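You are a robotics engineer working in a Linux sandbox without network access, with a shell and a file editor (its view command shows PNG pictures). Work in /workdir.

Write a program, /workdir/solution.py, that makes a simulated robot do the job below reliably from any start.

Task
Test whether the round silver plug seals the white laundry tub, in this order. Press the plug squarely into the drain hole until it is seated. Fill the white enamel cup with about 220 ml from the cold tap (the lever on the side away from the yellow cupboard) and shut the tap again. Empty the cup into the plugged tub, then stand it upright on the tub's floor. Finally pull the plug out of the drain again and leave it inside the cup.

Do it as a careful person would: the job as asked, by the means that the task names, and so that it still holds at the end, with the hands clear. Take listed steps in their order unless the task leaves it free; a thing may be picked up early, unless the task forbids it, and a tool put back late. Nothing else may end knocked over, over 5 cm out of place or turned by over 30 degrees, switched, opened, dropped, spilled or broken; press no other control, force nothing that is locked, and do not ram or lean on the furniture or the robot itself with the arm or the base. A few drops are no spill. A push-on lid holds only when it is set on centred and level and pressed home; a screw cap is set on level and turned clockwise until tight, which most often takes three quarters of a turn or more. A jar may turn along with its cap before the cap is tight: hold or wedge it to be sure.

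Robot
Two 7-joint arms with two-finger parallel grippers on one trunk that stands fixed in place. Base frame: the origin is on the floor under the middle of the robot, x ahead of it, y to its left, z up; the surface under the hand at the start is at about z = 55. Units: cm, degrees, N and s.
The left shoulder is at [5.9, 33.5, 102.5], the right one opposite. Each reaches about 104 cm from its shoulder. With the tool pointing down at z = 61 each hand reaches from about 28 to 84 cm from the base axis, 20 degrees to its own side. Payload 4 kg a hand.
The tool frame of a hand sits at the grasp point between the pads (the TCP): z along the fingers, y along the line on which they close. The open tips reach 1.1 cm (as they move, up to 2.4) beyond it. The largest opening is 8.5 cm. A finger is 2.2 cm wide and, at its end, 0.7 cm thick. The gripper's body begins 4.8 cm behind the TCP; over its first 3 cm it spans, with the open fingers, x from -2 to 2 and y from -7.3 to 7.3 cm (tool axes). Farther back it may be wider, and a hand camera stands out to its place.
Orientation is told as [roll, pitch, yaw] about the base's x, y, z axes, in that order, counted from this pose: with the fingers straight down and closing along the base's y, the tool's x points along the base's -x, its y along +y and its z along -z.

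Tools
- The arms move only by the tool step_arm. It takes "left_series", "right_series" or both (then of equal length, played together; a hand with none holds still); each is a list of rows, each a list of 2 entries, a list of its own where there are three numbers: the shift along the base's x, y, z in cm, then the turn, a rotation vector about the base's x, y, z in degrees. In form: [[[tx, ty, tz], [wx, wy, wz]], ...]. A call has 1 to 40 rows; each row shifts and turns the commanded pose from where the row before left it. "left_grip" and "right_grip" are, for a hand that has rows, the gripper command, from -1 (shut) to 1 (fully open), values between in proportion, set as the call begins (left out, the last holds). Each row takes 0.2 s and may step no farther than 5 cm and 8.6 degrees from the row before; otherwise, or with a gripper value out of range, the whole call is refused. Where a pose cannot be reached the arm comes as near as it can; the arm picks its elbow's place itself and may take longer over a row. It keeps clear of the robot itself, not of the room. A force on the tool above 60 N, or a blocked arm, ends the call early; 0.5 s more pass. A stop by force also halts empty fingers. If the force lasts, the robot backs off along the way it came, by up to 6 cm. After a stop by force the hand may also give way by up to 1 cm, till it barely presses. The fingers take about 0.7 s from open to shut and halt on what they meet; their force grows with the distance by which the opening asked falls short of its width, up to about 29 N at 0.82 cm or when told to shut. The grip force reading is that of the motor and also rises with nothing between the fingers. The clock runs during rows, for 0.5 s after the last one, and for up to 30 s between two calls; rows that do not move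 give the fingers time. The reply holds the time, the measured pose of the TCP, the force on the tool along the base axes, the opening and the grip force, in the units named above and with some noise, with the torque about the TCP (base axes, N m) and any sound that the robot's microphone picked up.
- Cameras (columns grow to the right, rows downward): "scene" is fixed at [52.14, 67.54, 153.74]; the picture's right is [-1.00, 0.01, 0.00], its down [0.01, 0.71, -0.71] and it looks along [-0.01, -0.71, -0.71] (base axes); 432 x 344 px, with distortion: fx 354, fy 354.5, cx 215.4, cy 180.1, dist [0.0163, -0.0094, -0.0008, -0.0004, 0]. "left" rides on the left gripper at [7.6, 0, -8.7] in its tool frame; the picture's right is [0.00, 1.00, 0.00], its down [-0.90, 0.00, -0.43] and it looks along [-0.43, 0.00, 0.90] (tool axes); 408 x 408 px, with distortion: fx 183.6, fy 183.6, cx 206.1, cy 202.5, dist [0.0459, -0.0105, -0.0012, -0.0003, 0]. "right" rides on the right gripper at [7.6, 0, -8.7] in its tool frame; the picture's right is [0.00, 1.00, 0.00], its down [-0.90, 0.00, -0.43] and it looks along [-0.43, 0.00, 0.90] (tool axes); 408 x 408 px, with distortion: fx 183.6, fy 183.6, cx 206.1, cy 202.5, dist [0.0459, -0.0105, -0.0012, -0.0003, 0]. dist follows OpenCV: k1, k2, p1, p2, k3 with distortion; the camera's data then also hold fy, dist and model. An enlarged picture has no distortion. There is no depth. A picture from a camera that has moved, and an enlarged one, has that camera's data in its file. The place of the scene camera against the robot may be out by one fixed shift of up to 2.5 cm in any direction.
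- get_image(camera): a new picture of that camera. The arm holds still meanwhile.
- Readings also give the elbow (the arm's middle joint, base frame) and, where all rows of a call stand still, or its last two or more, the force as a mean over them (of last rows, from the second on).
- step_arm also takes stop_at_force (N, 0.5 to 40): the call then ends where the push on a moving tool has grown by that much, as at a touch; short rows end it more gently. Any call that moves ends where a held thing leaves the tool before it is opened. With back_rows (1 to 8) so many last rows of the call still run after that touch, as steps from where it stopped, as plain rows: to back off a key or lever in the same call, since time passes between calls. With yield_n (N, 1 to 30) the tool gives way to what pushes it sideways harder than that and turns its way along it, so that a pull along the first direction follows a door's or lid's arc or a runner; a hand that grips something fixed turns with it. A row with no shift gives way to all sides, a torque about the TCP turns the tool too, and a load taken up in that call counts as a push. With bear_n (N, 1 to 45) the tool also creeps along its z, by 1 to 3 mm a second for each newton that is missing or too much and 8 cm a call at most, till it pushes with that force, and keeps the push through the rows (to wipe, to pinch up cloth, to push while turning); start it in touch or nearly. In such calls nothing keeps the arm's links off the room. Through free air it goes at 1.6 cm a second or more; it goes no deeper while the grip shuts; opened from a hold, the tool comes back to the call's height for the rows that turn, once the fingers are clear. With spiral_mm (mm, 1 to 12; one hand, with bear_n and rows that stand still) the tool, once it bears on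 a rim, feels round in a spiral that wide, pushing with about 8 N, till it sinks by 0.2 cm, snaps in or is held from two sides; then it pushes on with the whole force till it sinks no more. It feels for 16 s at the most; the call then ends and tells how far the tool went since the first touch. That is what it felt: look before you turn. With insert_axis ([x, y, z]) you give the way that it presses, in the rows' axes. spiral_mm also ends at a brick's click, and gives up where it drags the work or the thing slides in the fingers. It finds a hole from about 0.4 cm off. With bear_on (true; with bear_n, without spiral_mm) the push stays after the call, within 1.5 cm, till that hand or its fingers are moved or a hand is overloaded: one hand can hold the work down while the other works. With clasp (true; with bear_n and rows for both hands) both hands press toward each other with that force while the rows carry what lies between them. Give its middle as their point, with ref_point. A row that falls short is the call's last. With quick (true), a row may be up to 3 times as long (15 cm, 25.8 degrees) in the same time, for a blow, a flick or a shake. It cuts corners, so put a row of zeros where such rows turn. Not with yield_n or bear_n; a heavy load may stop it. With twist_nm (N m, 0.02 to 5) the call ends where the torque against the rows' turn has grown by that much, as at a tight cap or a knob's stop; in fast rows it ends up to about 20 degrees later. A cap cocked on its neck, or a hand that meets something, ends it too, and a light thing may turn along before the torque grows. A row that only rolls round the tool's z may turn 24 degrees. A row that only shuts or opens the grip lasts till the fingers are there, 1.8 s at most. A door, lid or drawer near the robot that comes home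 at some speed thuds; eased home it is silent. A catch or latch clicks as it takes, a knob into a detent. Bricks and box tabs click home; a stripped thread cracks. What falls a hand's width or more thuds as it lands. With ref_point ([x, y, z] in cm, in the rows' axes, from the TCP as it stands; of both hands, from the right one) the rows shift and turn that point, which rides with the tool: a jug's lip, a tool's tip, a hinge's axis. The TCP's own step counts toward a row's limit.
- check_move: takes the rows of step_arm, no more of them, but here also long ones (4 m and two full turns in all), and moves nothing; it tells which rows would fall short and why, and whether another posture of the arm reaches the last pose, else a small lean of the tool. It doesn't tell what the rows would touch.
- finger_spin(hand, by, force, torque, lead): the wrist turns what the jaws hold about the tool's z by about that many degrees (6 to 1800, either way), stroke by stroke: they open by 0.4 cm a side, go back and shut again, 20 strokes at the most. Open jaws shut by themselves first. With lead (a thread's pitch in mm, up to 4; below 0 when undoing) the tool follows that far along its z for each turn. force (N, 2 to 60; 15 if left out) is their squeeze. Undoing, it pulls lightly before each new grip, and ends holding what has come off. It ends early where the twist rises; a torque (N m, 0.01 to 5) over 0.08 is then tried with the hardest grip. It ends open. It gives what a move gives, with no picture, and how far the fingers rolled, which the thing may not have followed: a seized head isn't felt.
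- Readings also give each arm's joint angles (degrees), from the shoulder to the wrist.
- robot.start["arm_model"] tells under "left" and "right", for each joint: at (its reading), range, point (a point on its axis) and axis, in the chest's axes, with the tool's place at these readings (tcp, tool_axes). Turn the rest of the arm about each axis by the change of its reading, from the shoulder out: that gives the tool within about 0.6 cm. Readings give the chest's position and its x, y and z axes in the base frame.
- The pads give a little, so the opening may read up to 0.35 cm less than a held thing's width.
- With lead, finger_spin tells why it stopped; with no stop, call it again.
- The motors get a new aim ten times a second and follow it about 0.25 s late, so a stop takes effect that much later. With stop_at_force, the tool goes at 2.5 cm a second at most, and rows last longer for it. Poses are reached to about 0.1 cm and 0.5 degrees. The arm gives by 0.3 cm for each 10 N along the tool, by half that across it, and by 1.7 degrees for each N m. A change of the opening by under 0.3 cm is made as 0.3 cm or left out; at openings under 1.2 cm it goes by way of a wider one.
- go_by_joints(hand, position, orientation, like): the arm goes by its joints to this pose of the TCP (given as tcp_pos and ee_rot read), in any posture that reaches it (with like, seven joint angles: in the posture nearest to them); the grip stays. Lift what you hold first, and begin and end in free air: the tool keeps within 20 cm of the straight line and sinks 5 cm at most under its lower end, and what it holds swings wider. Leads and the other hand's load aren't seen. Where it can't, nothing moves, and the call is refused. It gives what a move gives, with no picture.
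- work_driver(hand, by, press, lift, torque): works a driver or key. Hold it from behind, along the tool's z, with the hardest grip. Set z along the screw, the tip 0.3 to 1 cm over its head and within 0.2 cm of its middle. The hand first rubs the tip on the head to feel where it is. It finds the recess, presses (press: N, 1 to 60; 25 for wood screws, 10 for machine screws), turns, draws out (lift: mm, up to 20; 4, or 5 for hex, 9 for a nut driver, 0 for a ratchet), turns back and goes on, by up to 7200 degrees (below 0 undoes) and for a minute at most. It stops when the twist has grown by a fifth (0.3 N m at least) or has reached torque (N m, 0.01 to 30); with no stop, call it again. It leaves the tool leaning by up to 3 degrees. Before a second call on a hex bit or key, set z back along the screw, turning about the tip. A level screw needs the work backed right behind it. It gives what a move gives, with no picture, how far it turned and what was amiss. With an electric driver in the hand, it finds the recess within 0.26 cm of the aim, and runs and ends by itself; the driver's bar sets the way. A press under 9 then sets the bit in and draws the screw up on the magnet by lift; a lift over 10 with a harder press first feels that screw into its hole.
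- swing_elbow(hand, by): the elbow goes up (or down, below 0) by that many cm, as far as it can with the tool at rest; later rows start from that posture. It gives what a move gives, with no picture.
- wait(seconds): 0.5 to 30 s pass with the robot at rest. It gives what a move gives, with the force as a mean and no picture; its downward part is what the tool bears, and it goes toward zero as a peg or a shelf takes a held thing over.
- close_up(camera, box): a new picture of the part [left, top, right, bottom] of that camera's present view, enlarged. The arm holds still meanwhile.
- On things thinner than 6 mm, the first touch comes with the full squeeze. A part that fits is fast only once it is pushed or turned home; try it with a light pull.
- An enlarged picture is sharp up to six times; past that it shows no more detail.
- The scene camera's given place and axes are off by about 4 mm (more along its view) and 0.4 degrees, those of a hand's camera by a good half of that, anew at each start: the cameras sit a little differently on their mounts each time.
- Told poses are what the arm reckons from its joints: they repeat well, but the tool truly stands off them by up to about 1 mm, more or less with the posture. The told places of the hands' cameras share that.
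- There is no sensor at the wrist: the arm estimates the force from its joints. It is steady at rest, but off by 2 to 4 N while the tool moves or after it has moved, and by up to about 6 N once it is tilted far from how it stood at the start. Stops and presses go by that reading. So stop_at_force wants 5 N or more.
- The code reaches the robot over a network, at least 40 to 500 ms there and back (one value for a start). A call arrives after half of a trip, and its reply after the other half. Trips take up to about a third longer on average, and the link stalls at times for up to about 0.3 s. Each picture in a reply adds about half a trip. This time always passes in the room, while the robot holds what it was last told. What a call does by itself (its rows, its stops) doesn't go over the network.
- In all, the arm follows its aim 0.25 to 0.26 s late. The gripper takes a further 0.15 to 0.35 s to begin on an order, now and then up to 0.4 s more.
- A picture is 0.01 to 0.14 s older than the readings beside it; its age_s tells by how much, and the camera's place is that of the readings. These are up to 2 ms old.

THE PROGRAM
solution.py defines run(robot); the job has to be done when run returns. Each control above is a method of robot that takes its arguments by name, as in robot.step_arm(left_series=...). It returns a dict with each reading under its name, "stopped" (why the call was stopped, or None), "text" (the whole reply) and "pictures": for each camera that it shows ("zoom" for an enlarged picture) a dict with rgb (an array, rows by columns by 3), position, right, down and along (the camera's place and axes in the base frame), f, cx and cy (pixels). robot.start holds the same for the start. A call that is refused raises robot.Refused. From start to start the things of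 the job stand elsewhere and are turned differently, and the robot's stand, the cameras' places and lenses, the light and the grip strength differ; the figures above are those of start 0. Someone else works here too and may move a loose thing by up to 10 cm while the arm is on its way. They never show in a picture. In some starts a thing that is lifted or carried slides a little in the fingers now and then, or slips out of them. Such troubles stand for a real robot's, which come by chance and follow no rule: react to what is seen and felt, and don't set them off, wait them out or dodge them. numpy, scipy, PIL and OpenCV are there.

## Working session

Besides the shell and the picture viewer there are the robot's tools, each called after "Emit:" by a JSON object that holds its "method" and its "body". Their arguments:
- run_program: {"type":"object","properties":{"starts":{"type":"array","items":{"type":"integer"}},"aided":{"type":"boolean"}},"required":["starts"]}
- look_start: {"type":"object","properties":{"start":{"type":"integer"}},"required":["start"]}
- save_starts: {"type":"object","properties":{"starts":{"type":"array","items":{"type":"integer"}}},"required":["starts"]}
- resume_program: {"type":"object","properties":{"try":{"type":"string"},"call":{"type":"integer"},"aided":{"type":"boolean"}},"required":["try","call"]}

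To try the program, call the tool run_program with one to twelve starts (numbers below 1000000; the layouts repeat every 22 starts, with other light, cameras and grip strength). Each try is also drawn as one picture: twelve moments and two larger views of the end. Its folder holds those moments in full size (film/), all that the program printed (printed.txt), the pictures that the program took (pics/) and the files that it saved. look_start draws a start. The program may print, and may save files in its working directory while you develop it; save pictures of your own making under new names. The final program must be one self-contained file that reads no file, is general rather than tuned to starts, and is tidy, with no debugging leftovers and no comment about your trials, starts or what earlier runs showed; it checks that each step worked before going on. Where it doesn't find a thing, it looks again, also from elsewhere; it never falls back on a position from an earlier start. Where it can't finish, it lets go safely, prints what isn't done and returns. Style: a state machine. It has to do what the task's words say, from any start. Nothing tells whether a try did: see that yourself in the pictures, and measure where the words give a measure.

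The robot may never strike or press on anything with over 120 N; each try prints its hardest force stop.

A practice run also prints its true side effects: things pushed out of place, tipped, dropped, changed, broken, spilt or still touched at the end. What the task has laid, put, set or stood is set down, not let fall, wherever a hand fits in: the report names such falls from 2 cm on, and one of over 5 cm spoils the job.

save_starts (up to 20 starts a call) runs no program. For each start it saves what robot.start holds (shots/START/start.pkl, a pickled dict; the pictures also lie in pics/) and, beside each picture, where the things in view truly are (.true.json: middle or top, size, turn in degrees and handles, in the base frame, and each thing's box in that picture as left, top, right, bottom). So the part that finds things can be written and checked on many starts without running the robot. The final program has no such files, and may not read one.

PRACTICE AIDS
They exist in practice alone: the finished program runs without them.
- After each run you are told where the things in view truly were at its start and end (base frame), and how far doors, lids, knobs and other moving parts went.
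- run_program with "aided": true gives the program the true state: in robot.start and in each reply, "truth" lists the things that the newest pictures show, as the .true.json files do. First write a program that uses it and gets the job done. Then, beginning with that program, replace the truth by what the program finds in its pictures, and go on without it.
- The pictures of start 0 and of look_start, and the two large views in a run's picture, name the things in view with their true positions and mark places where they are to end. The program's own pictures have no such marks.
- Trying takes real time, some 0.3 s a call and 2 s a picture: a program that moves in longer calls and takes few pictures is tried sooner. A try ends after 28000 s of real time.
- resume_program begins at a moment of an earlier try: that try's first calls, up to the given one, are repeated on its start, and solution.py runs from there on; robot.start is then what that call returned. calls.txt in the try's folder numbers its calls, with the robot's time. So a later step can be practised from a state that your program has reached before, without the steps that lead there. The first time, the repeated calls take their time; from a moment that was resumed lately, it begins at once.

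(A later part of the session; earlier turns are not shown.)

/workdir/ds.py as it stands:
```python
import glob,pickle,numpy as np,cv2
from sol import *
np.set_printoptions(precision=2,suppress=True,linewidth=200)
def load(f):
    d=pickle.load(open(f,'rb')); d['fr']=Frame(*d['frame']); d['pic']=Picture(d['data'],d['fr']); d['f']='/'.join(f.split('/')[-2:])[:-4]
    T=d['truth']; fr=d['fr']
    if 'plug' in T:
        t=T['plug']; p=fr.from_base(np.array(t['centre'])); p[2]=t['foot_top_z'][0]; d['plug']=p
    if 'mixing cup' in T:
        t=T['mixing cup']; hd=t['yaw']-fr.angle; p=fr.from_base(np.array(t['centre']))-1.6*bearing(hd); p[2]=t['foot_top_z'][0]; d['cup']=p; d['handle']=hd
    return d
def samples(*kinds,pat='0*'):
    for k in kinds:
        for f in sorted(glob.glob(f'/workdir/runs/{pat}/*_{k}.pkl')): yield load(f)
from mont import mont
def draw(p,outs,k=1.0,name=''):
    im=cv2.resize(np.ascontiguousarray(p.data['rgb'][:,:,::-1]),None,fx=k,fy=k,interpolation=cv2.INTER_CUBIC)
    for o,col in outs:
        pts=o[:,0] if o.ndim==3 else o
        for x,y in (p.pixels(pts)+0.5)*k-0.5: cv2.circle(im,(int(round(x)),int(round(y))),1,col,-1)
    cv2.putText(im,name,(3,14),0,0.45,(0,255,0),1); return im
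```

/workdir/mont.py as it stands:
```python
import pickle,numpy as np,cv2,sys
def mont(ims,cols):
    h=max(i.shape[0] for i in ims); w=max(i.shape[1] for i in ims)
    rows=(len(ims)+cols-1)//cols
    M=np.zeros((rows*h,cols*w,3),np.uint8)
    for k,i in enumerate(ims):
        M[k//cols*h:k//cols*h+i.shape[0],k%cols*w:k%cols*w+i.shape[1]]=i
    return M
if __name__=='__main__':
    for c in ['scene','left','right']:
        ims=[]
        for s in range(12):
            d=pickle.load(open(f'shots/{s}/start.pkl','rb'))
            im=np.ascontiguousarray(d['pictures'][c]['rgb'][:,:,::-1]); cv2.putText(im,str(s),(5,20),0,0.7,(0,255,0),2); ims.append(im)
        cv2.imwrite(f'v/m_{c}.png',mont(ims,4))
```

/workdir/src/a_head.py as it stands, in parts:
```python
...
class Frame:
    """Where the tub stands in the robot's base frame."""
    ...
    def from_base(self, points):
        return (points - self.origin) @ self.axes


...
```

```bash
cd /workdir; for s in 0 9; do echo "=== $s"; grep -n -B14 -A22 SETBACK runs/020_start$s/log.txt | cut -c1-230; done
```

```text
=== 0
99-  water 220 t 235.1 taps [-0.0, 0.0, 0.0]
100-  spot cup #94 [ 9.07  0.6  55.  ] q 0.84 OK err [0.1  0.27 0.  ] tilt 0 
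101-  water 220 t 240.2 taps [-0.0, 0.0, 0.0]
102-   #95 t243 l [26.25 -7.34 97.61] F [-1.   0.  -1.3] w 4.01   
103-   #96 t245 l [19.05 -9.49 99.16] F [-1.3  1.1 -2.4] w 4.01   
104-STATE empty_cup t245 #96
105-   #100 t266 l [19.08 -9.48 99.12] F [-0.2  0.1 -2.2] w 3.0   
106-  engage empty_cup left #103 cpu 4.9 key [  7.39   3.91  67.2   16.49  42.25 180.  ] q [  25.   68.  -39.   99.  106.   69. -144.]
107-  spot cup #104 [ 8.91  0.62 55.  ] q 0.74 OK err [-0.06  0.3   0.  ] tilt 0 
108-   #105 t277 l [ 7.08  3.88 62.77] F [-1.8  2.   2.2] w 3.0 {'stop_at_force': 10}  
109-   #106 t279 l [ 7.07  3.87 62.8 ] F [-0.2 -0.7  1.1] w 1.04   
110-  held cup #107 [ 8.81  0.74 54.88] slid [-0.1   0.11 -0.12] tilt 0 (was 0) q 0.55 err [ 0.06  0.21 -0.12] true tilt 0
111-   #108 t281 l [ 7.29  4.02 67.11] F [-1.2 -0.3 -3.9] w 0.91   
112-   #109 t284 l [ 6.23  0.94 73.86] F [-0.3  0.4 -1. ] w 0.0  stopped in row 9 (left hand): the held thing left the tool; the commanded pose is now the  
113:SETBACK empty_cup the left hand did not get through: stopped in row 9 (left hand): the held thing left the tool; the commanded pose is now the measured one #109
114-STATE recover t284 #109
115-   #110 t285 l [ 6.22  0.95 73.85] F [-0.2  0.4 -1.1] w 3.0   
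116-   #111 t290 l [ 6.27  0.96 82.86] F [-2.2  0.1 -1.8] w 3.0 {'stop_at_force': 15}  
117-STATE empty_cup t290 #111
118-   #112 t292 l [ 6.26  0.95 82.83] F [-2.2  0.1 -1.8] w 1.48   
119-  engage take_view left #113 cpu 0.4 key [-12.92  -6.22  93.41  31.47  14.66 175.33] q [  30.   44.  -54.   83.   49.   79. -128.]
120-  SEEK cup #114 [ 5.98  3.49 55.  ] q 0.42 OK err [-0.1   0.26  0.  ] tilt 0 
121-  spot cup #115 [ 5.91  3.46 55.  ] q 0.94 OK err [-0.18  0.23  0.  ] tilt 0 
122-  handle 268 margin 0.24 err -1
123-   #120 t317 r [-30.23 -38.67 112.58] F [-0.5  0.5  0.1] w 3.0   
124-  engage empty_cup right #125 cpu 5.0 key [  6.98   7.04  67.23 -26.32  37.21   0.  ] q [ 45.  68. -22.  71.  71.  62.  53.]
125-  spot cup #126 [ 6.04  3.48 55.  ] q 0.59 OK err [-0.05  0.25  0.  ] tilt 0 
126-   #127 t332 r [ 7.09  7.06 62.73] F [-0.5  0.8 -0.3] w 3.0 {'stop_at_force': 10}  
127-   #128 t334 r [ 7.12  7.05 62.78] F [-0.4  0.4  1.5] w 1.04   
128-  held cup #129 [ 6.07  3.48 54.75] slid [ 0.03 -0.   -0.25] tilt 0 (was 0) q 0.44 err [ 0.29 -0.05 -0.25] true tilt 0
129-   #130 t336 r [ 7.07  7.12 67.16] F [-1.2  0.2 -3.7] w 0.91   
130-   #131 t342 r [  0.81 -12.65  77.31] F [-1.8  0.6 -2.4] w 0.91   
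131-   #132 t351 r [  0.89 -12.69  77.33] F [-1.9  0.3 -2. ] w 0.91   
132-   #133 t359 r [  0.89 -12.63  77.39] F [-2.4 -0.5 -1.7] w 0.91   
133-  held cup #135 [  8.27 -19.22  79.59] slid [ 1.06 -1.02 -0.56] tilt 114 (was 115) q 0.33 err [ 1.33 -4.56  1.39] true tilt 113
134-   #136 t371 r [  0.88 -12.76  77.4 ] F [-1.8 -0.9 -1.9] w 0.91   
135-   #137 t373 r [  0.9  -12.69  77.41] F [-0.4  0.2 -1. ] w 0.91   
--
137-  held cup #139 [ -7.32 -12.09  58.02] slid [-0.16 -0.57 -0.04] tilt 2 (was 1) q 0.41 err [-0.28 -2.01 -0.18] true tilt 6
138-   #140 t377 r [-3.92 -6.03 67.23] F [-1.7 -0.7 -1.3] w 0.91   
139-   #141 t381 r [-3.8  -5.91 63.58] F [-1.6 -0.2 -2. ] w 0.84 {'stop_at_force': 6} stopped in row 15 (right hand): the force on the tool changed by as much as was asked; the 
140-   #142 t383 r [-3.78 -6.03 63.58] F [-1.6  0.  -0.6] w 2.96   
141-   #143 t384 r [-3.81 -6.05 63.94] F [-0.9 -0.5 -0.2] w 2.96   
142-   #144 t386 r [-4.94 -3.78 73.18] F [-0.9 -0.1 -0.1] w 2.96   
143-  spot cup #145 [-6.51 -8.1  55.  ] q 0.64 OK err [0.18 0.18 0.  ] tilt 0 
144-STATE stow_plug t386 #145
145-   #146 t390 r [-4.92 -3.86 73.16] F [-0.8 -0.1 -0.1] w 3.76   
146-  engage stow_plug right #147 cpu 1.6 key [ -0.33   0.36  59.1   23.07   1.74 180.  ] q [ 28.  58. -16.  84.  23.  39. -31.]
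147-  spot plug #148 [-0.44 -0.09 55.  ] q 0.55 OK err [0.28 0.06 0.  ] tilt 0 
148-   #149 t400 r [-0.51 -0.18 59.08] F [-1.2  0.6  1.2] w 3.76 {'stop_at_force': 10}  
149-   #150 t402 r [-0.51 -0.17 59.12] F [-1.1  0.7  1.8] w 2.07   
150-   #151 t404 r [-0.52 -0.22 68.67] F [-1.2  0.4 -0.4] w 0.0  stopped in row 9 (right hand): the held thing left the tool; the commanded pose is now the 
151:SETBACK stow_plug the right hand did not get through: stopped in row 9 (right hand): the held thing left the tool; the commanded pose is now the measured one #151
152-STATE recover t404 #151
153-   #152 t406 r [-0.51 -0.21 68.69] F [-1.   0.2 -0.6] w 3.8   
154-   #153 t410 r [-0.54 -0.21 77.66] F [-0.9 -0.6 -0.5] w 3.8 {'stop_at_force': 15}  
155-STATE stow_plug t410 #153
156-   #154 t413 r [-0.53 -0.21 77.65] F [-0.9 -0.5 -0.4] w 1.48   
157-  engage take_view right #155 cpu 0.4 key [ -8.65   1.75  94.53 -32.36   7.48 108.36] q [ 33.  32. -23.  85.  22.  66. -23.]
158-  SEEK plug #156 [-0.64  0.33 55.  ] q 0.36 OK err [0.28 0.18 0.  ] tilt 0 
159-  spot plug #157 [-0.55  0.32 55.  ] q 0.64 OK err [0.37 0.17 0.  ] tilt 0 
160-   #158 t419 r [-8.7   1.71 94.55] F [-0.8  0.2 -0.7] w 3.8   
161-  engage stow_plug right #159 cpu 1.7 key [ -0.61   0.3   59.1   20.23   1.94 180.  ] q [ 29.  58. -14.  85.  20.  38. -32.]
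162-  spot plug #160 [-0.65  0.28 55.  ] q 0.49 OK err [0.27 0.12 0.  ] tilt 0 
163-   #161 t427 r [-0.66  0.29 59.11] F [-1.1 -0.2  0.1] w 3.8 {'stop_at_force': 10}  
164-   #162 t429 r [-0.66  0.28 59.11] F [-1.3 -0.1  0.4] w 1.99   
165-   #163 t431 r [-0.67  0.21 68.66] F [-0.9 -0.1 -0.8] w 1.99   
166-   #164 t434 r [-6.59 -8.12 68.62] F [-0.9  0.2  0.9] w 1.99   
167-  held plug #165 [-6.65 -8.26 64.16] slid [-0.08 -0.14 -0.35] tilt 1 (was 0) q 0.47 err [ 0.19 -0.03 -0.34] true tilt 0
168-  spot cup #165 [-6.45 -8.38 55.  ] q 0.41 OK err [ 0.24 -0.1   0.  ] tilt 0 
169-   #166 t436 r [-6.42 -8.22 68.56] F [-0.6  0.6 -0.3] w 1.99   
170-   #167 t442 r [-6.34 -8.16 60.89] F [-0.2  0.   1.2] w 1.99 {'stop_at_force': 6} stopped in row 28 (right hand): the force on the tool changed by as much as was asked; the 
171-   #168 t444 r [-6.33 -8.22 61.01] F [-0.1  0.1  3. ] w 2.96   
172-   #169 t447 r [-6.36 -8.2  72.89] F [-1.7  0.2  0.6] w 3.0   
173-  spot cup #170 [-6.45 -8.4  55.  ] q 0.61 OK err [ 0.24 -0.12  0.  ] tilt 0 
=== 9
12-  SEEK cup #9 [ 7.99 -4.17 55.  ] q 0.74 OK err [-0.26  0.07  0.  ] tilt 0 
13-  spot cup #10 [ 8.04 -4.21 55.  ] q 0.91 OK err [-0.21  0.04  0.  ] tilt 0 
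14-  handle 222 margin 0.23 err -1
15-  engage take_view right #11 cpu 0.3 key [  7.97  12.07 113.01  -1.98  33.5   91.43] q [ 23.  32. -23.  60.  12.  57.  88.]
16-  SEEK plug #12 [23.98 13.43 86.  ] q 0.44 OK err [0.02 0.17 0.  ] tilt 0 
17-  spot plug #13 [24.02 13.36 86.  ] q 0.50 OK err [0.06 0.1  0.  ] tilt 0 
18-   #17 t31 l [  0.06  60.97 112.44] F [ 0.4  1.  -0.6] w 3.76   
19-  engage move_plug left #20 cpu 4.0 key [ 23.49  13.61  89.69 -24.64  21.25 180.  ] q [  7.  38. -25.  69.  33.  64. -56.]
20-  spot plug #21 [24.18 13.1  86.  ] q 0.74 OK err [ 0.22 -0.16  0.  ] tilt 0 
21-   #22 t42 l [23.61 13.32 89.61] F [0.3 0.  1.3] w 3.76 {'stop_at_force': 10}  
22-   #23 t43 l [23.64 13.36 89.64] F [0.6 0.7 2. ] w 2.0   
23-   #24 t44 l [23.64 13.31 90.61] F [0.5 1.3 0.7] w 2.0   
24-   #25 t46 l [20.82 14.58 92.52] F [0.1 1.  0.5] w 2.0   
25-   #26 t48 l [12.71 13.34 92.61] F [0.3 1.  1.7] w 0.0  stopped in row 6 (left hand): the held thing left the tool; the commanded pose is now the  ['heard: thud']
26:SETBACK place_plug the left hand did not get through: stopped in row 6 (left hand): the held thing left the tool; the commanded pose is now the measured one #26
27-STATE recover t48 #26
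28-   #27 t50 l [12.69 13.33 92.66] F [0.1 1.3 1.7] w 3.81   
29-   #28 t54 l [ 12.67  13.39 101.63] F [0.5 1.5 1.8] w 3.81 {'stop_at_force': 15}  
30-STATE place_plug t54 #28
31-   #29 t56 l [ 12.68  13.4  101.6 ] F [0.5 1.6 1.8] w 1.47   
32-  engage take_view left #30 cpu 0.4 key [ 13.78  18.37 108.66 -23.06  22.57 166.78] q [ 13.  26. -20.  71.  28.  71. -70.]
33-  SEEK plug #31 [27.96  0.74 86.  ] q 0.13 no err [ 14.54 -13.59  31.  ] tilt 0 
34-  spot plug #32 [27.56  0.58 86.  ] q 0.10 no err [ 14.14 -13.75  31.  ] tilt 0 
35-  spot plug #33 [26.62  1.55 86.  ] q 0.10 no err [ 13.21 -12.79  31.  ] tilt 0 
36-  spot plug #34 [30.72 24.63 86.  ] q 0.07 no err [17.31 10.3  31.  ] tilt 0 
37-  engage take_view left #35 cpu 0.4 key [ 13.7   20.05 113.2  -30.92  21.83 156.32] q [ 10.  23. -20.  68.  23.  75. -68.]
38-  SEEK plug #36 [30.99 -0.35 86.  ] q 0.12 no err [ 17.57 -14.68  31.  ] tilt 0 
39-  spot plug #37 [29.77 -1.2  86.  ] q 0.09 no err [ 16.36 -15.53  31.  ] tilt 0 
40-  spot plug #38 [24.46  3.72 86.  ] q 0.11 no err [ 11.05 -10.61  31.  ] tilt 0 
41-  spot plug #39 [31.29 -0.27 86.  ] q 0.10 no err [ 17.88 -14.6   31.  ] tilt 0 
42-  engage take_view right #44 cpu 0.2 key [   3.76  -13.18  109.68   -1.97   38.72 -178.88] q [  6.  37.  -2.  57. -24.  55.  42.]
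43-  SEEK plug #45 [25.07 -3.82 86.  ] q 0.10 no err [ 11.66 -18.15  31.  ] tilt 0 
44-  spot plug #46 [27.17 -1.63 86.  ] q 0.09 no err [ 13.76 -15.96  31.  ] tilt 0 
45-  spot plug #47 [32.22 -1.48 86.  ] q 0.12 no err [ 18.81 -15.82  31.  ] tilt 0 
46-  spot plug #48 [28.74 -0.15 86.  ] q 0.10 no err [ 15.32 -14.48  31.  ] tilt 0 
47-  engage take_view right #49 cpu 0.3 key [  -9.35   -5.05   99.03   41.18    9.2  -158.71] q [11. 37. -2. 65. -8. 76. 54.]
48-  SEEK plug #50 [13.48 14.56 55.  ] q 0.45 OK err [0.07 0.23 0.  ] tilt 0 
```

```bash
cd /workdir; for s in 5 7 8; do echo "=== $s"; grep -n -B16 -A20 SETBACK runs/020_start$s/log.txt | cut -c1-200; done
```

```text
=== 5
173-   #176 t431 r [-10.35  12.7   69.47] F [-1.7  0.8 -2.7] w 0.84   
174-   #177 t433 r [-7.06  9.91 67.05] F [-1.6 -0.3 -3.8] w 0.84   
175-  held cup #178 [-3.64 12.88 57.18] slid [-0.75  0.26 -0.19] tilt 20 (was 20) q 0.31 err [ 1.92 -0.16 -0.72] true tilt 6
176-   #179 t435 r [-8.88 10.27 67.31] F [-1.2  0.2 -4. ] w 0.84   
177-   #180 t437 r [-8.86 10.2  65.13] F [-0.   0.4 -2.5] w 0.84 {'stop_at_force': 6}  
178-   #181 t439 r [-8.86 10.21 65.14] F [ 0.2  1.2 -1.3] w 3.08   
179-   #182 t440 r [-8.84 10.23 65.59] F [-1.6  0.7 -2.6] w 3.08   
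180-   #183 t443 r [-6.88  8.8  74.73] F [-1.6  1.3 -1. ] w 3.08   
181-  spot cup #184 [-8.11 13.85 55.  ] q 0.40 OK err [0.29 0.12 0.  ] tilt 0 
182-STATE stow_plug t443 #184
183-   #185 t447 r [-6.89  8.81 74.72] F [-1.5  1.3 -1.1] w 3.8   
184-  engage stow_plug right #187 cpu 1.8 key [ -0.42  -0.34  59.1  -31.38   0.59 180.  ] q [ 53.  60.  29.  84. 144. -45. 138.]
185-  spot plug #188 [-0.13 -0.97 55.  ] q 0.33 OK err [ 2.77 -9.28  0.  ] tilt 0 
186-   #189 t456 r [-0.22 -0.93 58.91] F [-1.6 -0.2 -1.5] w 3.8 {'stop_at_force': 10}  
187-   #190 t458 r [-0.22 -0.92 58.93] F [-1.6 -0.  -1.6] w 0.0   
188-   #191 t460 r [-0.22 -0.92 58.93] F [-1.5 -0.  -1.6] w 3.8   
189:SETBACK stow_plug the fingers missed the plug #191
190-STATE recover t460 #191
191-   #192 t465 r [-0.22 -0.92 68.  ] F [ 0.1  0.6 -1.8] w 3.8 {'stop_at_force': 15}  
192-STATE stow_plug t465 #192
193-  engage take_view left #199 cpu 0.6 key [ -6.22  10.94  98.25 -77.86  13.95 125.87] q [  6.  18. -20. 100.  -6.  55.   2.]
194-  SEEK plug #200 [-2.84  8.5  55.  ] q 0.40 OK err [0.06 0.18 0.  ] tilt 0 
195-  spot plug #201 [-2.95  8.44 55.  ] q 0.51 OK err [-0.05  0.13  0.  ] tilt 0 
196-   #202 t485 l [-6.22 10.94 98.25] F [1.2 0.2 0.9] w 3.8   
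197-  engage stow_plug left #204 cpu 1.8 key [ -2.95   8.45  59.1  -40.78   0.07 180.  ] q [ 22.  53. -12.  98.  19.  31.  -5.]
198-  spot plug #205 [-2.92  8.6  55.  ] q 0.32 OK err [-0.02  0.28  0.  ] tilt 0 
199-   #206 t494 l [-2.95  8.57 59.08] F [0.1 0.7 0.7] w 3.8 {'stop_at_force': 10}  
200-   #207 t496 l [-2.93  8.61 59.1 ] F [ 1.3 -0.4  2.1] w 2.04   
201-   #208 t498 l [-2.97  8.56 68.63] F [1.3 0.8 0.2] w 2.04   
202-   #209 t501 l [-8.09 13.83 68.57] F [ 0.6 -1.4 -1.2] w 2.04   
203-  held plug #210 [-7.83 13.92 65.42] slid [0.24 0.11 0.95] tilt 6 (was 0) q 0.37 err [0.07 0.21 0.92] true tilt 0
204-  spot cup #210 [-8.53 13.94 55.  ] q 0.36 OK err [-0.   0.2  0. ] tilt 0 
205-   #211 t503 l [-8.82 13.91 68.64] F [ 1.2  0.9 -1.1] w 2.04   
206-   #212 t509 l [-8.74 13.9  60.9 ] F [-0.7  1.1 -0.7] w 2.04 {'stop_at_force': 6} stopped in row 27 (left hand): the force on the tool changed by as much as was asked; the  
207-   #213 t510 l [-8.81 13.85 60.99] F [0.9 0.4 1.7] w 2.96   
208-   #214 t514 l [-8.8  13.89 72.88] F [ 1.4  1.1 -1.7] w 3.04   
209-  spot cup #215 [-8.52 14.03 55.  ] q 0.57 OK err [0.08 0.4  0.  ] tilt 0 
=== 7
123-   #137 t342 l [-5.61 -7.03 63.34] F [0.8 0.2 2.1] w 0.92 {'stop_at_force': 6} stopped in row 17 (left hand): the force on the tool changed by as much as was asked; the  
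124-   #138 t343 l [-5.61 -7.03 63.34] F [0.5 0.2 1.8] w 3.04   
125-   #139 t344 l [-5.64 -7.03 63.69] F [0.6 0.7 1.2] w 3.04   
126-   #140 t347 l [-5.7  -4.43 72.68] F [ 0.7 -0.1  1.9] w 3.04   
127-  spot cup #141 [-9.27 -7.67 55.  ] q 0.77 OK err [-0.11  0.11  0.  ] tilt 0 
128-STATE stow_plug t347 #141
129-  engage stow_plug right #150 cpu 1.1 key [ -0.39   0.03  59.1   15.48   2.43 180.  ] q [ 20.  72. -14.  48.  14.  60.  29.]
130-  spot plug #151 [-0.16  0.4  55.  ] q 0.55 OK err [-0.08  0.25  0.  ] tilt 0 
131-   #152 t372 r [-0.25  0.27 59.12] F [1.1 0.8 0.1] w 4.04 {'stop_at_force': 10}  
132-   #153 t374 r [-0.25  0.27 59.14] F [1.3 0.6 0.6] w 2.08   
133-   #154 t377 r [-0.35  0.45 68.5 ] F [ 0.3  1.3 -0.3] w 2.08   
134-   #155 t380 r [-9.24 -7.64 68.68] F [ 1.7  0.3 -0.6] w 2.08   
135-  held plug #156 [-7.86 -6.92 66.25] slid [1.31 0.58 1.71] tilt 9 (was 0) q 0.39 err [1.34 0.64 1.75] true tilt 0
136-  spot cup #156 [-9.39 -7.54 55.  ] q 0.46 OK err [-0.23  0.24  0.  ] tilt 0 
137-   #157 t382 r [-10.88  -8.34  68.66] F [1.3 0.8 1. ] w 2.08   
138-   #158 t384 r [-10.9   -8.36  67.11] F [ 1.5 -0.1 -0.1] w 2.08 {'stop_at_force': 6} stopped in row 8 (right hand): the force on the tool changed by as much as was asked; the  
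139:SETBACK stow_plug the plug does not go down into the cup #158
140-STATE recover t384 #158
141-   #159 t388 r [-0.27  0.34 68.54] F [ 0.6  0.7 -0.2] w 2.08   
142-   #160 t396 r [-0.17  0.34 59.14] F [1.5 2.1 1.1] w 2.08 {'stop_at_force': 6} stopped in row 35 (right hand): the force on the tool changed by as much as was asked; the 
143-   #161 t398 r [-0.24  0.41 59.12] F [1.8 1.7 0.3] w 4.04   
144-   #162 t402 r [-0.27  0.34 68.12] F [0.8 1.3 0.8] w 4.04 {'stop_at_force': 15}  
145-STATE stow_plug t402 #162
146-   #163 t404 r [-0.25  0.35 68.12] F [1.  1.  1.2] w 1.44   
147-  engage take_view right #164 cpu 0.4 key [  -7.45   -1.82   95.29   23.5     4.61 -176.15] q [ 13.  47. -18.  55.  10.  76.  37.]
148-  SEEK plug #165 [-0.13  0.77 55.  ] q 0.34 OK err [0.1  0.33 0.  ] tilt 0 
149-  spot plug #166 [-0.14  0.8  55.  ] q 0.55 OK err [0.09 0.37 0.  ] tilt 0 
150-   #167 t410 r [-7.46 -1.85 95.3 ] F [1.3 1.3 0.6] w 3.84   
151-  engage stow_plug right #168 cpu 1.0 key [ -0.23   0.81  59.1   -1.2    2.8  180.  ] q [23. 70. -9. 50.  9. 57. 13.]
152-  spot plug #169 [-0.14  0.75 55.  ] q 0.56 OK err [0.09 0.31 0.  ] tilt 0 
153-   #170 t418 r [-0.21  0.71 59.11] F [0.1 0.7 1.4] w 3.84 {'stop_at_force': 10}  
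154-   #171 t419 r [-0.2   0.7  59.16] F [0.2 0.6 1.7] w 1.99   
155-   #172 t422 r [-0.25  0.75 68.56] F [1.7 2.3 0.1] w 1.99   
156-   #173 t425 r [-9.43 -7.52 68.7 ] F [ 1.8  0.9 -0.2] w 1.99   
157-  held plug #174 [-9.59 -7.31 64.73] slid [-0.23  0.2   0.19] tilt 7 (was 0) q 0.35 err [-0.18  0.32  0.23] true tilt 0
158-  spot cup #174 [-9.32 -7.56 55.  ] q 0.49 OK err [-0.17  0.24  0.  ] tilt 0 
159-   #175 t427 r [-9.26 -7.78 68.5 ] F [ 1.4  0.8 -0.8] w 1.99   
=== 8
51-  held plug #51 [-0.06 -0.01 59.99] slid [-0.12 -0.02  0.11] tilt 1 (was 0) q 0.47 err [-0.01  0.08  0.09] true tilt 0
52-  spot drain #51 [-0.23  0.26 55.  ] q 0.34 OK err [-0.04  0.07  0.  ] tilt 0 
53-   #52 t101 l [-0.19  0.73 63.74] F [-0.1 -0.5  0.4] w 2.08   
54-   #53 t106 l [-0.16  0.77 58.78] F [ 0.6 -1.6  0.8] w 2.08 {'stop_at_force': 6} stopped in row 20 (left hand): the force on the tool changed by as much as was asked; the  
55-   #54 t108 l [-0.17  0.77 58.78] F [ 0.7 -2.   0.6] w 3.85   
56-   #55 t108 l [-0.14  0.77 59.19] F [-0.1 -1.1  0.6] w 3.85   
57-   #56 t111 l [-0.42  4.35 69.58] F [ 0.3 -2.1  0.2] w 3.85   
58-  spot plug #57 [-0.11  0.24 55.  ] q 0.72 OK err [ 0.01 -0.02  0.  ] tilt 0 
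59-STATE place_plug t111 #57
60-STATE press_plug t111 #57
61-   #62 t121 r [-52.28   6.34 112.61] F [-1.8  2.  -0.1] w 0.0   
62-  engage press_plug right #66 cpu 1.1 key [ -0.11   0.24  60.09 -97.94   0.   180.  ] q [ 30.  67.  14.  58. -16.  56. -69.]
63-  spot plug #67 [-0.26  0.17 55.  ] q 0.72 OK err [-0.15 -0.09  0.  ] tilt 0 
64-  spot drain #67 [-0.3   0.24 55.  ] q 0.69 OK err [-0.11  0.04  0.  ] tilt 0 
65-   #68 t134 r [-0.19  0.08 61.45] F [-0.2 -0.2  1.3] w 0.0 {'stop_at_force': 10}  
66-   #69 t136 r [-0.15  0.11 59.24] F [-0.3 -0.1  0.2] w 0.0 {'stop_at_force': 6}  
67:SETBACK press_plug the knob of the plug was not felt at its height #69
68-STATE recover t136 #69
69-   #70 t140 r [-0.26  0.09 68.21] F [-1.1 -0.1  0. ] w 0.0 {'stop_at_force': 15}  
70-STATE place_plug t140 #70
71-   #71 t142 r [-0.23  0.08 68.21] F [-1.4 -0.3  0.6] w 1.48   
72-  engage take_view right #73 cpu 0.5 key [  -1.6     5.64   93.8   -96.68    6.18 -154.58] q [  37.   46.   12.   57.   -2.   76. -106.]
73-  SEEK plug #74 [-9.78  2.05 55.  ] q 0.52 OK err [-0.32 -0.16  0.  ] tilt 0 
74-  spot plug #75 [-9.82  2.17 55.  ] q 0.68 OK err [-0.36 -0.04  0.  ] tilt 0 
75-   #76 t152 r [-1.6   5.63 93.81] F [ 0.1 -0.1 -0.5] w 3.8   
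76-  engage move_plug right #77 cpu 3.2 key [  -9.75    2.52   58.76 -100.28   12.91  180.  ] q [ 40.  58.  11.  87.   6.  36. -94.]
77-  spot plug #78 [-9.61  2.04 55.  ] q 0.52 OK err [-0.15 -0.17  0.  ] tilt 0 
78-   #79 t160 r [-9.52  2.39 58.74] F [-1.4  1.1  1.8] w 3.8 {'stop_at_force': 10}  
79-   #80 t162 r [-9.5   2.38 58.74] F [-0.6  0.8  2.3] w 2.0   
80-   #81 t163 r [-9.6   2.43 59.31] F [-0.5  0.8  0.6] w 2.0   
81-   #82 t167 r [-9.51  2.36 69.27] F [-0.9  1.1 -0.1] w 2.0   
82-   #83 t168 r [-9.77  2.61 69.3 ] F [-1.1  1.3  0.7] w 2.0   
83-   #84 t170 r [ 0.1   0.3  69.27] F [-0.6  0.5  0.5] w 2.0   
84-   #85 t172 r [ 0.11  0.35 63.79] F [-0.8  0.1  2.4] w 2.0   
85-  held plug #86 [-0.01  0.01 60.43] slid [-0.06 -0.    0.38] tilt 0 (was 0) q 0.50 err [-0.1  -0.18  0.43] true tilt 0
86-  spot drain #86 [-0.35  0.57 55.  ] q 0.31 OK err [-0.16  0.38  0.  ] tilt 0 
87-   #87 t173 r [-0.33  0.89 63.75] F [-0.4 -0.2  0.2] w 2.0   
```

```bash
cd /workdir; cat > pl.py <<'E'
import sys
from ds import *
for r in sys.argv[1:]:
  last=None
  for f in sorted(glob.glob(f'runs/{r}/*.pkl')):
    d=pickle.load(open(f,'rb')); T=d['truth']; fr=Frame(*d['frame']); o=[]
    for k in('plug','mixing cup'):
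        if k in T: o.append('%s %s yaw %d tilt %d'%(k[-4:],fr.from_base(np.array(T[k]['centre'])).round(1),T[k]['yaw'],T[k]['tilt']))
    if o!=last: print(f[-22:],*o,[T[k]['n'] for k in('plug','mixing cup') if k in T])
    last=o
E
python3 - <<'E'
s=open('/workdir/ds.py').read()
s=s.replace("        t=T['plug']; p=fr.from_base(np.array(t['centre'])); p[2]=t['foot_top_z'][0]; d['plug']=p","        t=T['plug']; p=fr.from_base(np.array(t['centre'])); d['plugc']=p.copy(); p[2]=t['foot_top_z'][0]; d['plug']=p")
open('/workdir/ds.py','w').write(s)
E
python3 pl.py 020_start5; grep -v "spot cup\|water" runs/020_start5/log.txt | sed -n 30,140p | cut -c1-170
```

```text
art5/007_spotdrain.pkl plug [29.2 16.3 87.3] yaw 75 tilt 0  cup [-17.9 -17.8  59. ] yaw 81 tilt 0 [7, 7]
start5/009_seekcup.pkl plug [29.2 16.3 87.3] yaw 75 tilt 0  cup [-17.8 -17.9  59. ] yaw 81 tilt 0 [9, 9]
tart5/032_heldplug.pkl plug [-0.5  0.3 61.3] yaw 135 tilt 0  cup [-17.8 -17.9  59. ] yaw 81 tilt 0 [32, 32]
tart5/038_spotplug.pkl plug [-0.6  0.3 56.3] yaw 136 tilt 0  cup [-17.8 -17.9  59. ] yaw 81 tilt 0 [38, 38]
tart5/053_heldplug.pkl plug [ 0.2  0.2 61.3] yaw 134 tilt 0  cup [-17.8 -17.9  59. ] yaw 81 tilt 0 [53, 53]
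tart5/059_spotplug.pkl plug [-0.1 -0.3 56.3] yaw 135 tilt 0  cup [-17.8 -17.9  59. ] yaw 81 tilt 0 [59, 59]
start5/080_heldcup.pkl plug [-0.1 -0.3 56.3] yaw 135 tilt 0  cup [-18.2 -18.   59.1] yaw 82 tilt 1 [80, 80]
start5/084_heldcup.pkl plug [-0.1 -0.3 56.3] yaw 135 tilt 0  cup [ 9.6 -1.6 63.3] yaw -70 tilt 6 [84, 84]
start5/090_spotcup.pkl plug [-0.1 -0.3 56.3] yaw 135 tilt 0  cup [ 8.9 -2.3 59. ] yaw -71 tilt 0 [90, 90]
start5/095_heldcup.pkl plug [-0.1 -0.3 56.3] yaw 135 tilt 0  cup [ 8.9 -2.3 59. ] yaw -72 tilt 1 [95, 95]
start5/099_heldcup.pkl plug [-0.1 -0.3 56.3] yaw 135 tilt 0  cup [ 9.9 -1.4 62.4] yaw -56 tilt 5 [99, 99]
start5/105_spotcup.pkl plug [-3.   8.5 56.3] yaw 133 tilt 0  cup [ 9.3 -2.1 59. ] yaw -54 tilt 0 [105, 105]
start5/115_heldcup.pkl plug [-3.   8.5 56.3] yaw 133 tilt 0  cup [10.1 -1.  63.2] yaw -53 tilt 6 [115, 115]
start5/121_spotcup.pkl plug [-3.   8.5 56.3] yaw 133 tilt 0  cup [10.2 -0.9 59. ] yaw -48 tilt 0 [121, 121]
start5/168_heldcup.pkl plug [-3.   8.5 56.3] yaw 133 tilt 0  cup [10.2 -1.  59. ] yaw -49 tilt 0 [168, 168]
start5/174_heldcup.pkl plug [-3.   8.5 56.3] yaw 133 tilt 0  cup [-16.6  14.5  70.8] yaw -160 tilt 113 [174, 174]
start5/178_heldcup.pkl plug [-3.   8.5 56.3] yaw 133 tilt 0  cup [-4.6 14.3 62.7] yaw 53 tilt 6 [178, 178]
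start5/184_spotcup.pkl plug [-2.9  8.3 56.3] yaw 133 tilt 0  cup [-7.6 15.1 59. ] yaw 60 tilt 0 [184, 184]
tart5/210_heldplug.pkl plug [-7.9 13.7 65.9] yaw 137 tilt 0  cup [-7.7 15.1 59. ] yaw 59 tilt 0 [210, 210]
start5/215_spotcup.pkl plug [-8.6 13.7 56.7] yaw 145 tilt 0  cup [-7.8 15.  59. ] yaw 60 tilt 0 [215, 215]
   #35 t84 l [-0.75  0.06 58.67] F [0.2 0.2 0. ] w 3.88   
   #36 t85 l [-0.77  0.09 59.05] F [ 1.   0.6 -0.8] w 3.88   
   #37 t88 l [-2.73 -3.35 69.34] F [-0.9  0.5 -1. ] w 3.88   
  spot plug #38 [-0.52  0.41 55.  ] q 0.32 OK err [0.07 0.09 0.  ] tilt 0 
STATE place_plug t88 #38
STATE press_plug t88 #38
   #39 t91 l [-2.72 -3.36 69.37] F [-0.7  0.5 -1.1] w 0.0   
  engage press_plug left #40 cpu 0.8 key [ -0.52   0.41  60.09 -79.52   0.   180.  ] q [ 28.  58. -14.  83.  18.  41.  30.]
  spot plug #41 [-0.67  0.58 55.  ] q 0.48 OK err [-0.08  0.26  0.  ] tilt 0 
  spot drain #41 [ 0.3   0.17 55.  ] q 0.56 OK err [0.2  0.16 0.  ] tilt 0 
STATE place_plug t93 #41
   #42 t98 l [-0.54  0.4  70.06] F [-0.1 -0.6  0.1] w 3.8   
  engage move_plug left #44 cpu 3.0 key [ -0.81   0.45  58.79  41.3    6.62 180.  ] q [ 49.  57.  14.  86.  -8.  37. -76.]
  spot plug #45 [-0.97  0.31 55.  ] q 0.38 OK err [-0.37 -0.    0.  ] tilt 0 
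   #46 t111 l [-1.07  0.19 58.74] F [0.3 0.2 1.2] w 3.8 {'stop_at_force': 10}  
   #47 t113 l [-1.09  0.17 58.76] F [ 0.7 -0.3  1.1] w 2.08   
   #48 t114 l [-1.08  0.2  59.44] F [ 1.1  1.4 -2.1] w 2.08   
   #49 t115 l [-1.14  0.26 61.47] F [ 1.5 -0.9  0.1] w 2.08   
   #50 t116 l [-0.79  0.44 61.54] F [ 0.5 -1.5 -2.2] w 2.08   
   #51 t118 l [-0.2  -0.14 63.81] F [ 0.4  0.4 -1.3] w 2.08   
   #52 t119 l [-0.1  -0.18 63.75] F [-0.1  0.5  0.3] w 2.08   
  held plug #53 [ 0.01  0.21 60.64] slid [-0.03  0.24  0.65] tilt 0 (was 0) q 0.54 err [-0.2  -0.01  0.74] true tilt 0
  spot drain #53 [-0.33 -0.33 55.  ] q 0.35 OK err [-0.44 -0.34  0.  ] tilt 0 
   #54 t120 l [-0.48 -0.64 63.7 ] F [0.8 1.6 0.4] w 2.08   
   #55 t125 l [-0.46 -0.61 58.79] F [-0.2  0.1  0.8] w 2.08 {'stop_at_force': 6} stopped in row 19 (left hand): the force on the tool changed by as much as was asked; the
   #56 t127 l [-0.46 -0.61 58.79] F [ 0.1 -0.2  0.3] w 3.84   
   #57 t128 l [-0.48 -0.62 59.18] F [ 0.7  0.6 -0.1] w 3.84   
   #58 t131 l [-1.5  -1.45 70.09] F [ 0.4 -0.2  0.4] w 3.84   
  spot plug #59 [-0.4  -0.29 55.  ] q 0.41 OK err [-0.3  -0.01  0.  ] tilt 0 
STATE place_plug t131 #59
STATE press_plug t131 #59
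   #60 t133 l [-1.49 -1.45 70.05] F [ 0.3 -0.4  0.5] w 0.0   
  engage press_plug left #61 cpu 0.8 key [ -0.4   -0.29  60.09  56.51   0.   180.  ] q [ 44.  58.  13.  82. -16.  42. -81.]
  spot plug #62 [-0.34 -0.4  55.  ] q 0.36 OK err [-0.24 -0.12  0.  ] tilt 0 
  spot drain #62 [-0.33 -0.32 55.  ] q 0.68 OK err [-0.43 -0.34  0.  ] tilt 0 
   #63 t139 l [-0.38 -0.55 61.21] F [ 0.3 -0.4  0.2] w 0.0 {'stop_at_force': 10}  
   #64 t141 l [-0.42 -0.43 60.1 ] F [0.9 0.3 0.1] w 0.0 {'stop_at_force': 6} stopped in row 7 (left hand): the force on the tool changed by as much as was asked; the c 
   #65 t144 l [-0.44 -0.42 60.09] F [-3.  3. 35.] w 0.0 {'bear_n': 35, 'yield_n': 5}  
   #66 t146 l [-1.01  0.04 61.03] F [ 0.4 -0.2  0. ] w 0.0   
   #67 t148 l [-0.45 -0.27 70.1 ] F [ 0.4  0.2 -0.2] w 0.0   
  spot plug #68 [-0.4  -0.35 55.  ] q 0.37 OK err [-0.31 -0.07  0.  ] tilt 0 
  spot drain #68 [-0.33 -0.32 55.  ] q 0.71 OK err [-0.44 -0.34  0.  ] tilt 0 
STATE place_cup t148 #68
   #73 t161 r [-29.74 -36.92 111.34] F [ 0.2 -0.1 -1.2] w 3.0   
  engage move_cup right #76 cpu 3.6 key [ -14.4   -20.07   67.14 -103.96   16.19    0.  ] q [ 29.  46.  -6. 116.  28.  34.  17.]
   #78 t176 r [-14.5  -20.09  62.57] F [ 0.5  0.2 -0.1] w 2.96 {'stop_at_force': 10}  
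   #79 t178 r [-14.59 -20.12  62.68] F [-0.5 -0.3  3.2] w 0.84   
  held cup #80 [-18.51 -19.44  55.05] slid [-0.28 -0.06  0.05] tilt 0 (was 0) q 0.53 err [-0.09  0.13  0.05] true tilt 1
   #81 t180 r [-14.33 -20.03  67.12] F [-1.  -0.6 -2.7] w 0.68   
   #82 t184 r [-5.64 -6.98 67.09] F [-1.8 -1.5 -2.4] w 0.68   
   #83 t188 r [ 5.7  -1.32 67.26] F [-0.3  0.2 -3.5] w 0.68   
  held cup #84 [ 9.62  0.75 58.55] slid [ 0.3   0.73 -1.03] tilt 2 (was 1) q 0.42 err [ 0.56  0.82 -0.15] true tilt 6
   #85 t190 r [ 5.17 -2.09 67.26] F [-0.1  0.2 -4.4] w 0.68   
   #86 t194 r [ 5.27 -2.01 63.23] F [ 1.3 -0.4 -3.2] w 0.68 {'stop_at_force': 6} stopped in row 16 (right hand): the force on the tool changed by as much as was asked; th
   #87 t195 r [ 5.17 -2.04 63.25] F [ 1.1 -0.2 -2.9] w 2.96   
   #88 t196 r [ 5.17 -2.04 63.67] F [-1.   1.1 -1.9] w 2.96   
   #89 t199 r [ 5.46 -3.15 73.5 ] F [ 0.2 -0.6 -2.9] w 2.96   
STATE place_cup t199 #90
  engage move_cup right #91 cpu 2.2 key [ 4.55 -1.01 67.16 87.5  18.17  0.  ] q [ 28.  55.   8.  88. -42.  36. -82.]
   #93 t208 r [ 4.63 -1.09 62.63] F [ 0.4  0.3 -0.6] w 2.92 {'stop_at_force': 10}  
   #94 t210 r [ 4.57 -0.99 62.76] F [-0.2 -0.   2.5] w 0.84   
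  held cup #95 [ 8.45 -0.94 55.06] slid [ 0.05 -0.07  0.06] tilt 0 (was 0) q 0.44 err [ 0.04 -0.18  0.16] true tilt 1
   #96 t212 r [ 4.57 -1.07 66.39] F [ 0.6 -0.9 -4.4] w 0.8   
   #97 t214 r [ 5.11 -2.53 66.47] F [-0.4 -0.3 -2.7] w 0.76   
   #98 t215 r [ 5.61 -1.35 66.4 ] F [-0.7 -0.9 -4.5] w 0.76   
  held cup #99 [ 9.61  0.72 57.79] slid [ 0.34  0.77 -0.9 ] tilt 2 (was 0) q 0.41 err [ 0.6   0.78 -0.01] true tilt 5
   #100 t217 r [ 5.31 -2.06 66.56] F [-1.4 -1.1 -2.8] w 0.76   
   #101 t220 r [ 5.25 -1.99 63.25] F [ 0.7  0.7 -1.4] w 0.76 {'stop_at_force': 6} stopped in row 13 (right hand): the force on the tool changed by as much as was asked; t
   #102 t222 r [ 5.25 -2.   63.25] F [ 0.4  0.5 -1.5] w 3.0   
   #103 t223 r [ 5.26 -2.01 63.63] F [-1.1 -1.3 -2.6] w 3.0   
   #104 t226 r [ 5.6  -3.28 73.51] F [-0.1  0.1 -0.4] w 3.0   
STATE place_cup t226 #105
  engage move_cup right #107 cpu 2.3 key [  8.17   2.98  67.18  -1.73  20.01 180.  ] q [ 50.  57.  15.  85.   3.  25. -47.]
   #109 t238 r [ 8.1   2.98 62.65] F [ 0.5 -0.8 -1.2] w 3.0 {'stop_at_force': 10}  
   #110 t240 r [ 8.15  2.98 62.71] F [-0.5 -0.6  1.4] w 0.84   
  held cup #111 [ 8.36 -0.74 55.03] slid [-0.01  0.04  0.03] tilt 0 (was 0) q 0.64 err [-0.01  0.05  0.03] true tilt 0
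   #112 t242 r [ 8.08  3.01 67.27] F [ 0.4 -0.8 -2.2] w 0.76   
   #113 t244 r [ 6.25  6.89 67.17] F [ 1.2 -2.1 -2.2] w 0.76   
   #114 t246 r [ 8.74  3.85 67.32] F [-1.5 -1.2 -1.7] w 0.76   
  held cup #115 [ 9.06 -0.11 58.76] slid [-0.14 -0.32 -0.86] tilt 0 (was 0) q 0.53 err [-0.08 -0.41  0.26] true tilt 6
   #116 t248 r [ 8.85  3.83 67.27] F [-0.8 -1.4 -1.5] w 0.76   
   #117 t252 r [ 8.87  3.85 63.27] F [ 0.3 -1.3 -0.3] w 0.76 {'stop_at_force': 6} stopped in row 17 (right hand): the force on the tool changed by as much as was asked; t
   #118 t254 r [ 8.81  3.83 63.26] F [1.2 0.1 0.2] w 3.0   
   #119 t255 r [ 8.82  3.81 63.59] F [-0.8 -1.5  1.2] w 3.0   
   #120 t257 r [ 7.45  3.73 73.35] F [ 0.9 -0.3 -1. ] w 3.0   
STATE place_cup t257 #121
STATE fill_cup t257 #121
   #122 t260 r [ 7.48  3.74 73.33] F [ 0.7 -0.4 -0.9] w 4.0   
  engage fill_cup right #125 cpu 0.8 key [ 26.2   -7.4   97.79  11.2   74.25 180.  ] q [ 42.  37.  20. 117. -15. -45.  -5.]
   #126 t269 l [-29.28  37.59 112.43] F [ 0.9 -0.9  1.1] w 1.48   
  engage fill_cup left #128 cpu 0.2 key [  0.82  18.4   92.77 -70.17  35.7   53.58] q [ -1.  25.   3. 111. -53.  47. -14.]
   #130 t278 r [26.1  -7.53 97.69] F [ 0.9 -2.5  0.9] w 4.0 {'stop_at_force': 10}  
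   #131 t280 r [26.14 -7.41 97.75] F [ 1.3 -1.   0.2] w 1.52   
   #132 t281 r [25.43 -7.42 97.57] F [ 6.2 -0.7  1.2] w 1.52   
   #135 t290 r [25.31 -7.42 97.52] F [ 4.3 -2.8  1.2] w 1.52   
   #152 t351 r [25.93 -7.4  97.74] F [-3.9 -2.7  1.6] w 1.48   
   #153 t354 r [26.21 -7.44 97.75] F [-15.9  -4.8   3.5] w 1.52 {'bear_n': 16}  
   #157 t362 r [26.21 -7.45 97.73] F [ 0.5 -1.2  0.5] w 4.04   
   #158 t365 r [ 19.44  -8.93 100.05] F [-0.6 -1.4 -1.1] w 4.04   
STATE empty_cup t365 #158
   #161 t376 r [ 19.4   -8.89 100.03] F [ 0.3 -3.5  0.6] w 3.0   
  engage empty_cup right #164 cpu 5.2 key [ 6.1   2.39 67.23 43.21 37.18  0.  ] q [ 53.  59.  34. 113.  47. -39. 129.]
   #166 t391 r [ 6.2   2.6  62.81] F [-0.3 -0.8  0.1] w 3.0 {'stop_at_force': 10}  
   #167 t393 r [ 6.2   2.6  62.85] F [ 0.2 -0.4  0.8] w 0.96   
  held cup #168 [ 9.3   0.12 55.06] slid [ 0.08 -0.11  0.06] tilt 0 (was 0) q 0.47 err [ 0.15 -0.11  0.06] true tilt 0
   #169 t395 r [ 6.26  2.43 67.17] F [-0.2 -0.1 -4.6] w 0.84   
   #170 t400 r [-10.36  12.7   69.35] F [ 1.2  1.4 -5.4] w 0.84   
   #171 t409 r [-10.37  12.78  69.43] F [-1.4  0.9 -3.1] w 0.84   
   #172 t417 r [-10.38  12.74  69.43] F [-0.   0.8 -3.2] w 0.88   
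  held cup #174 [-17.93  18.13  75.12] slid [-0.97  0.33  2.93] tilt 135 (was 115) q 0.31 err [-1.33  3.62  4.32] true tilt 113
   #175 t429 r [-10.4   12.78  69.43] F [-0.7  1.1 -2.2] w 0.84   
```

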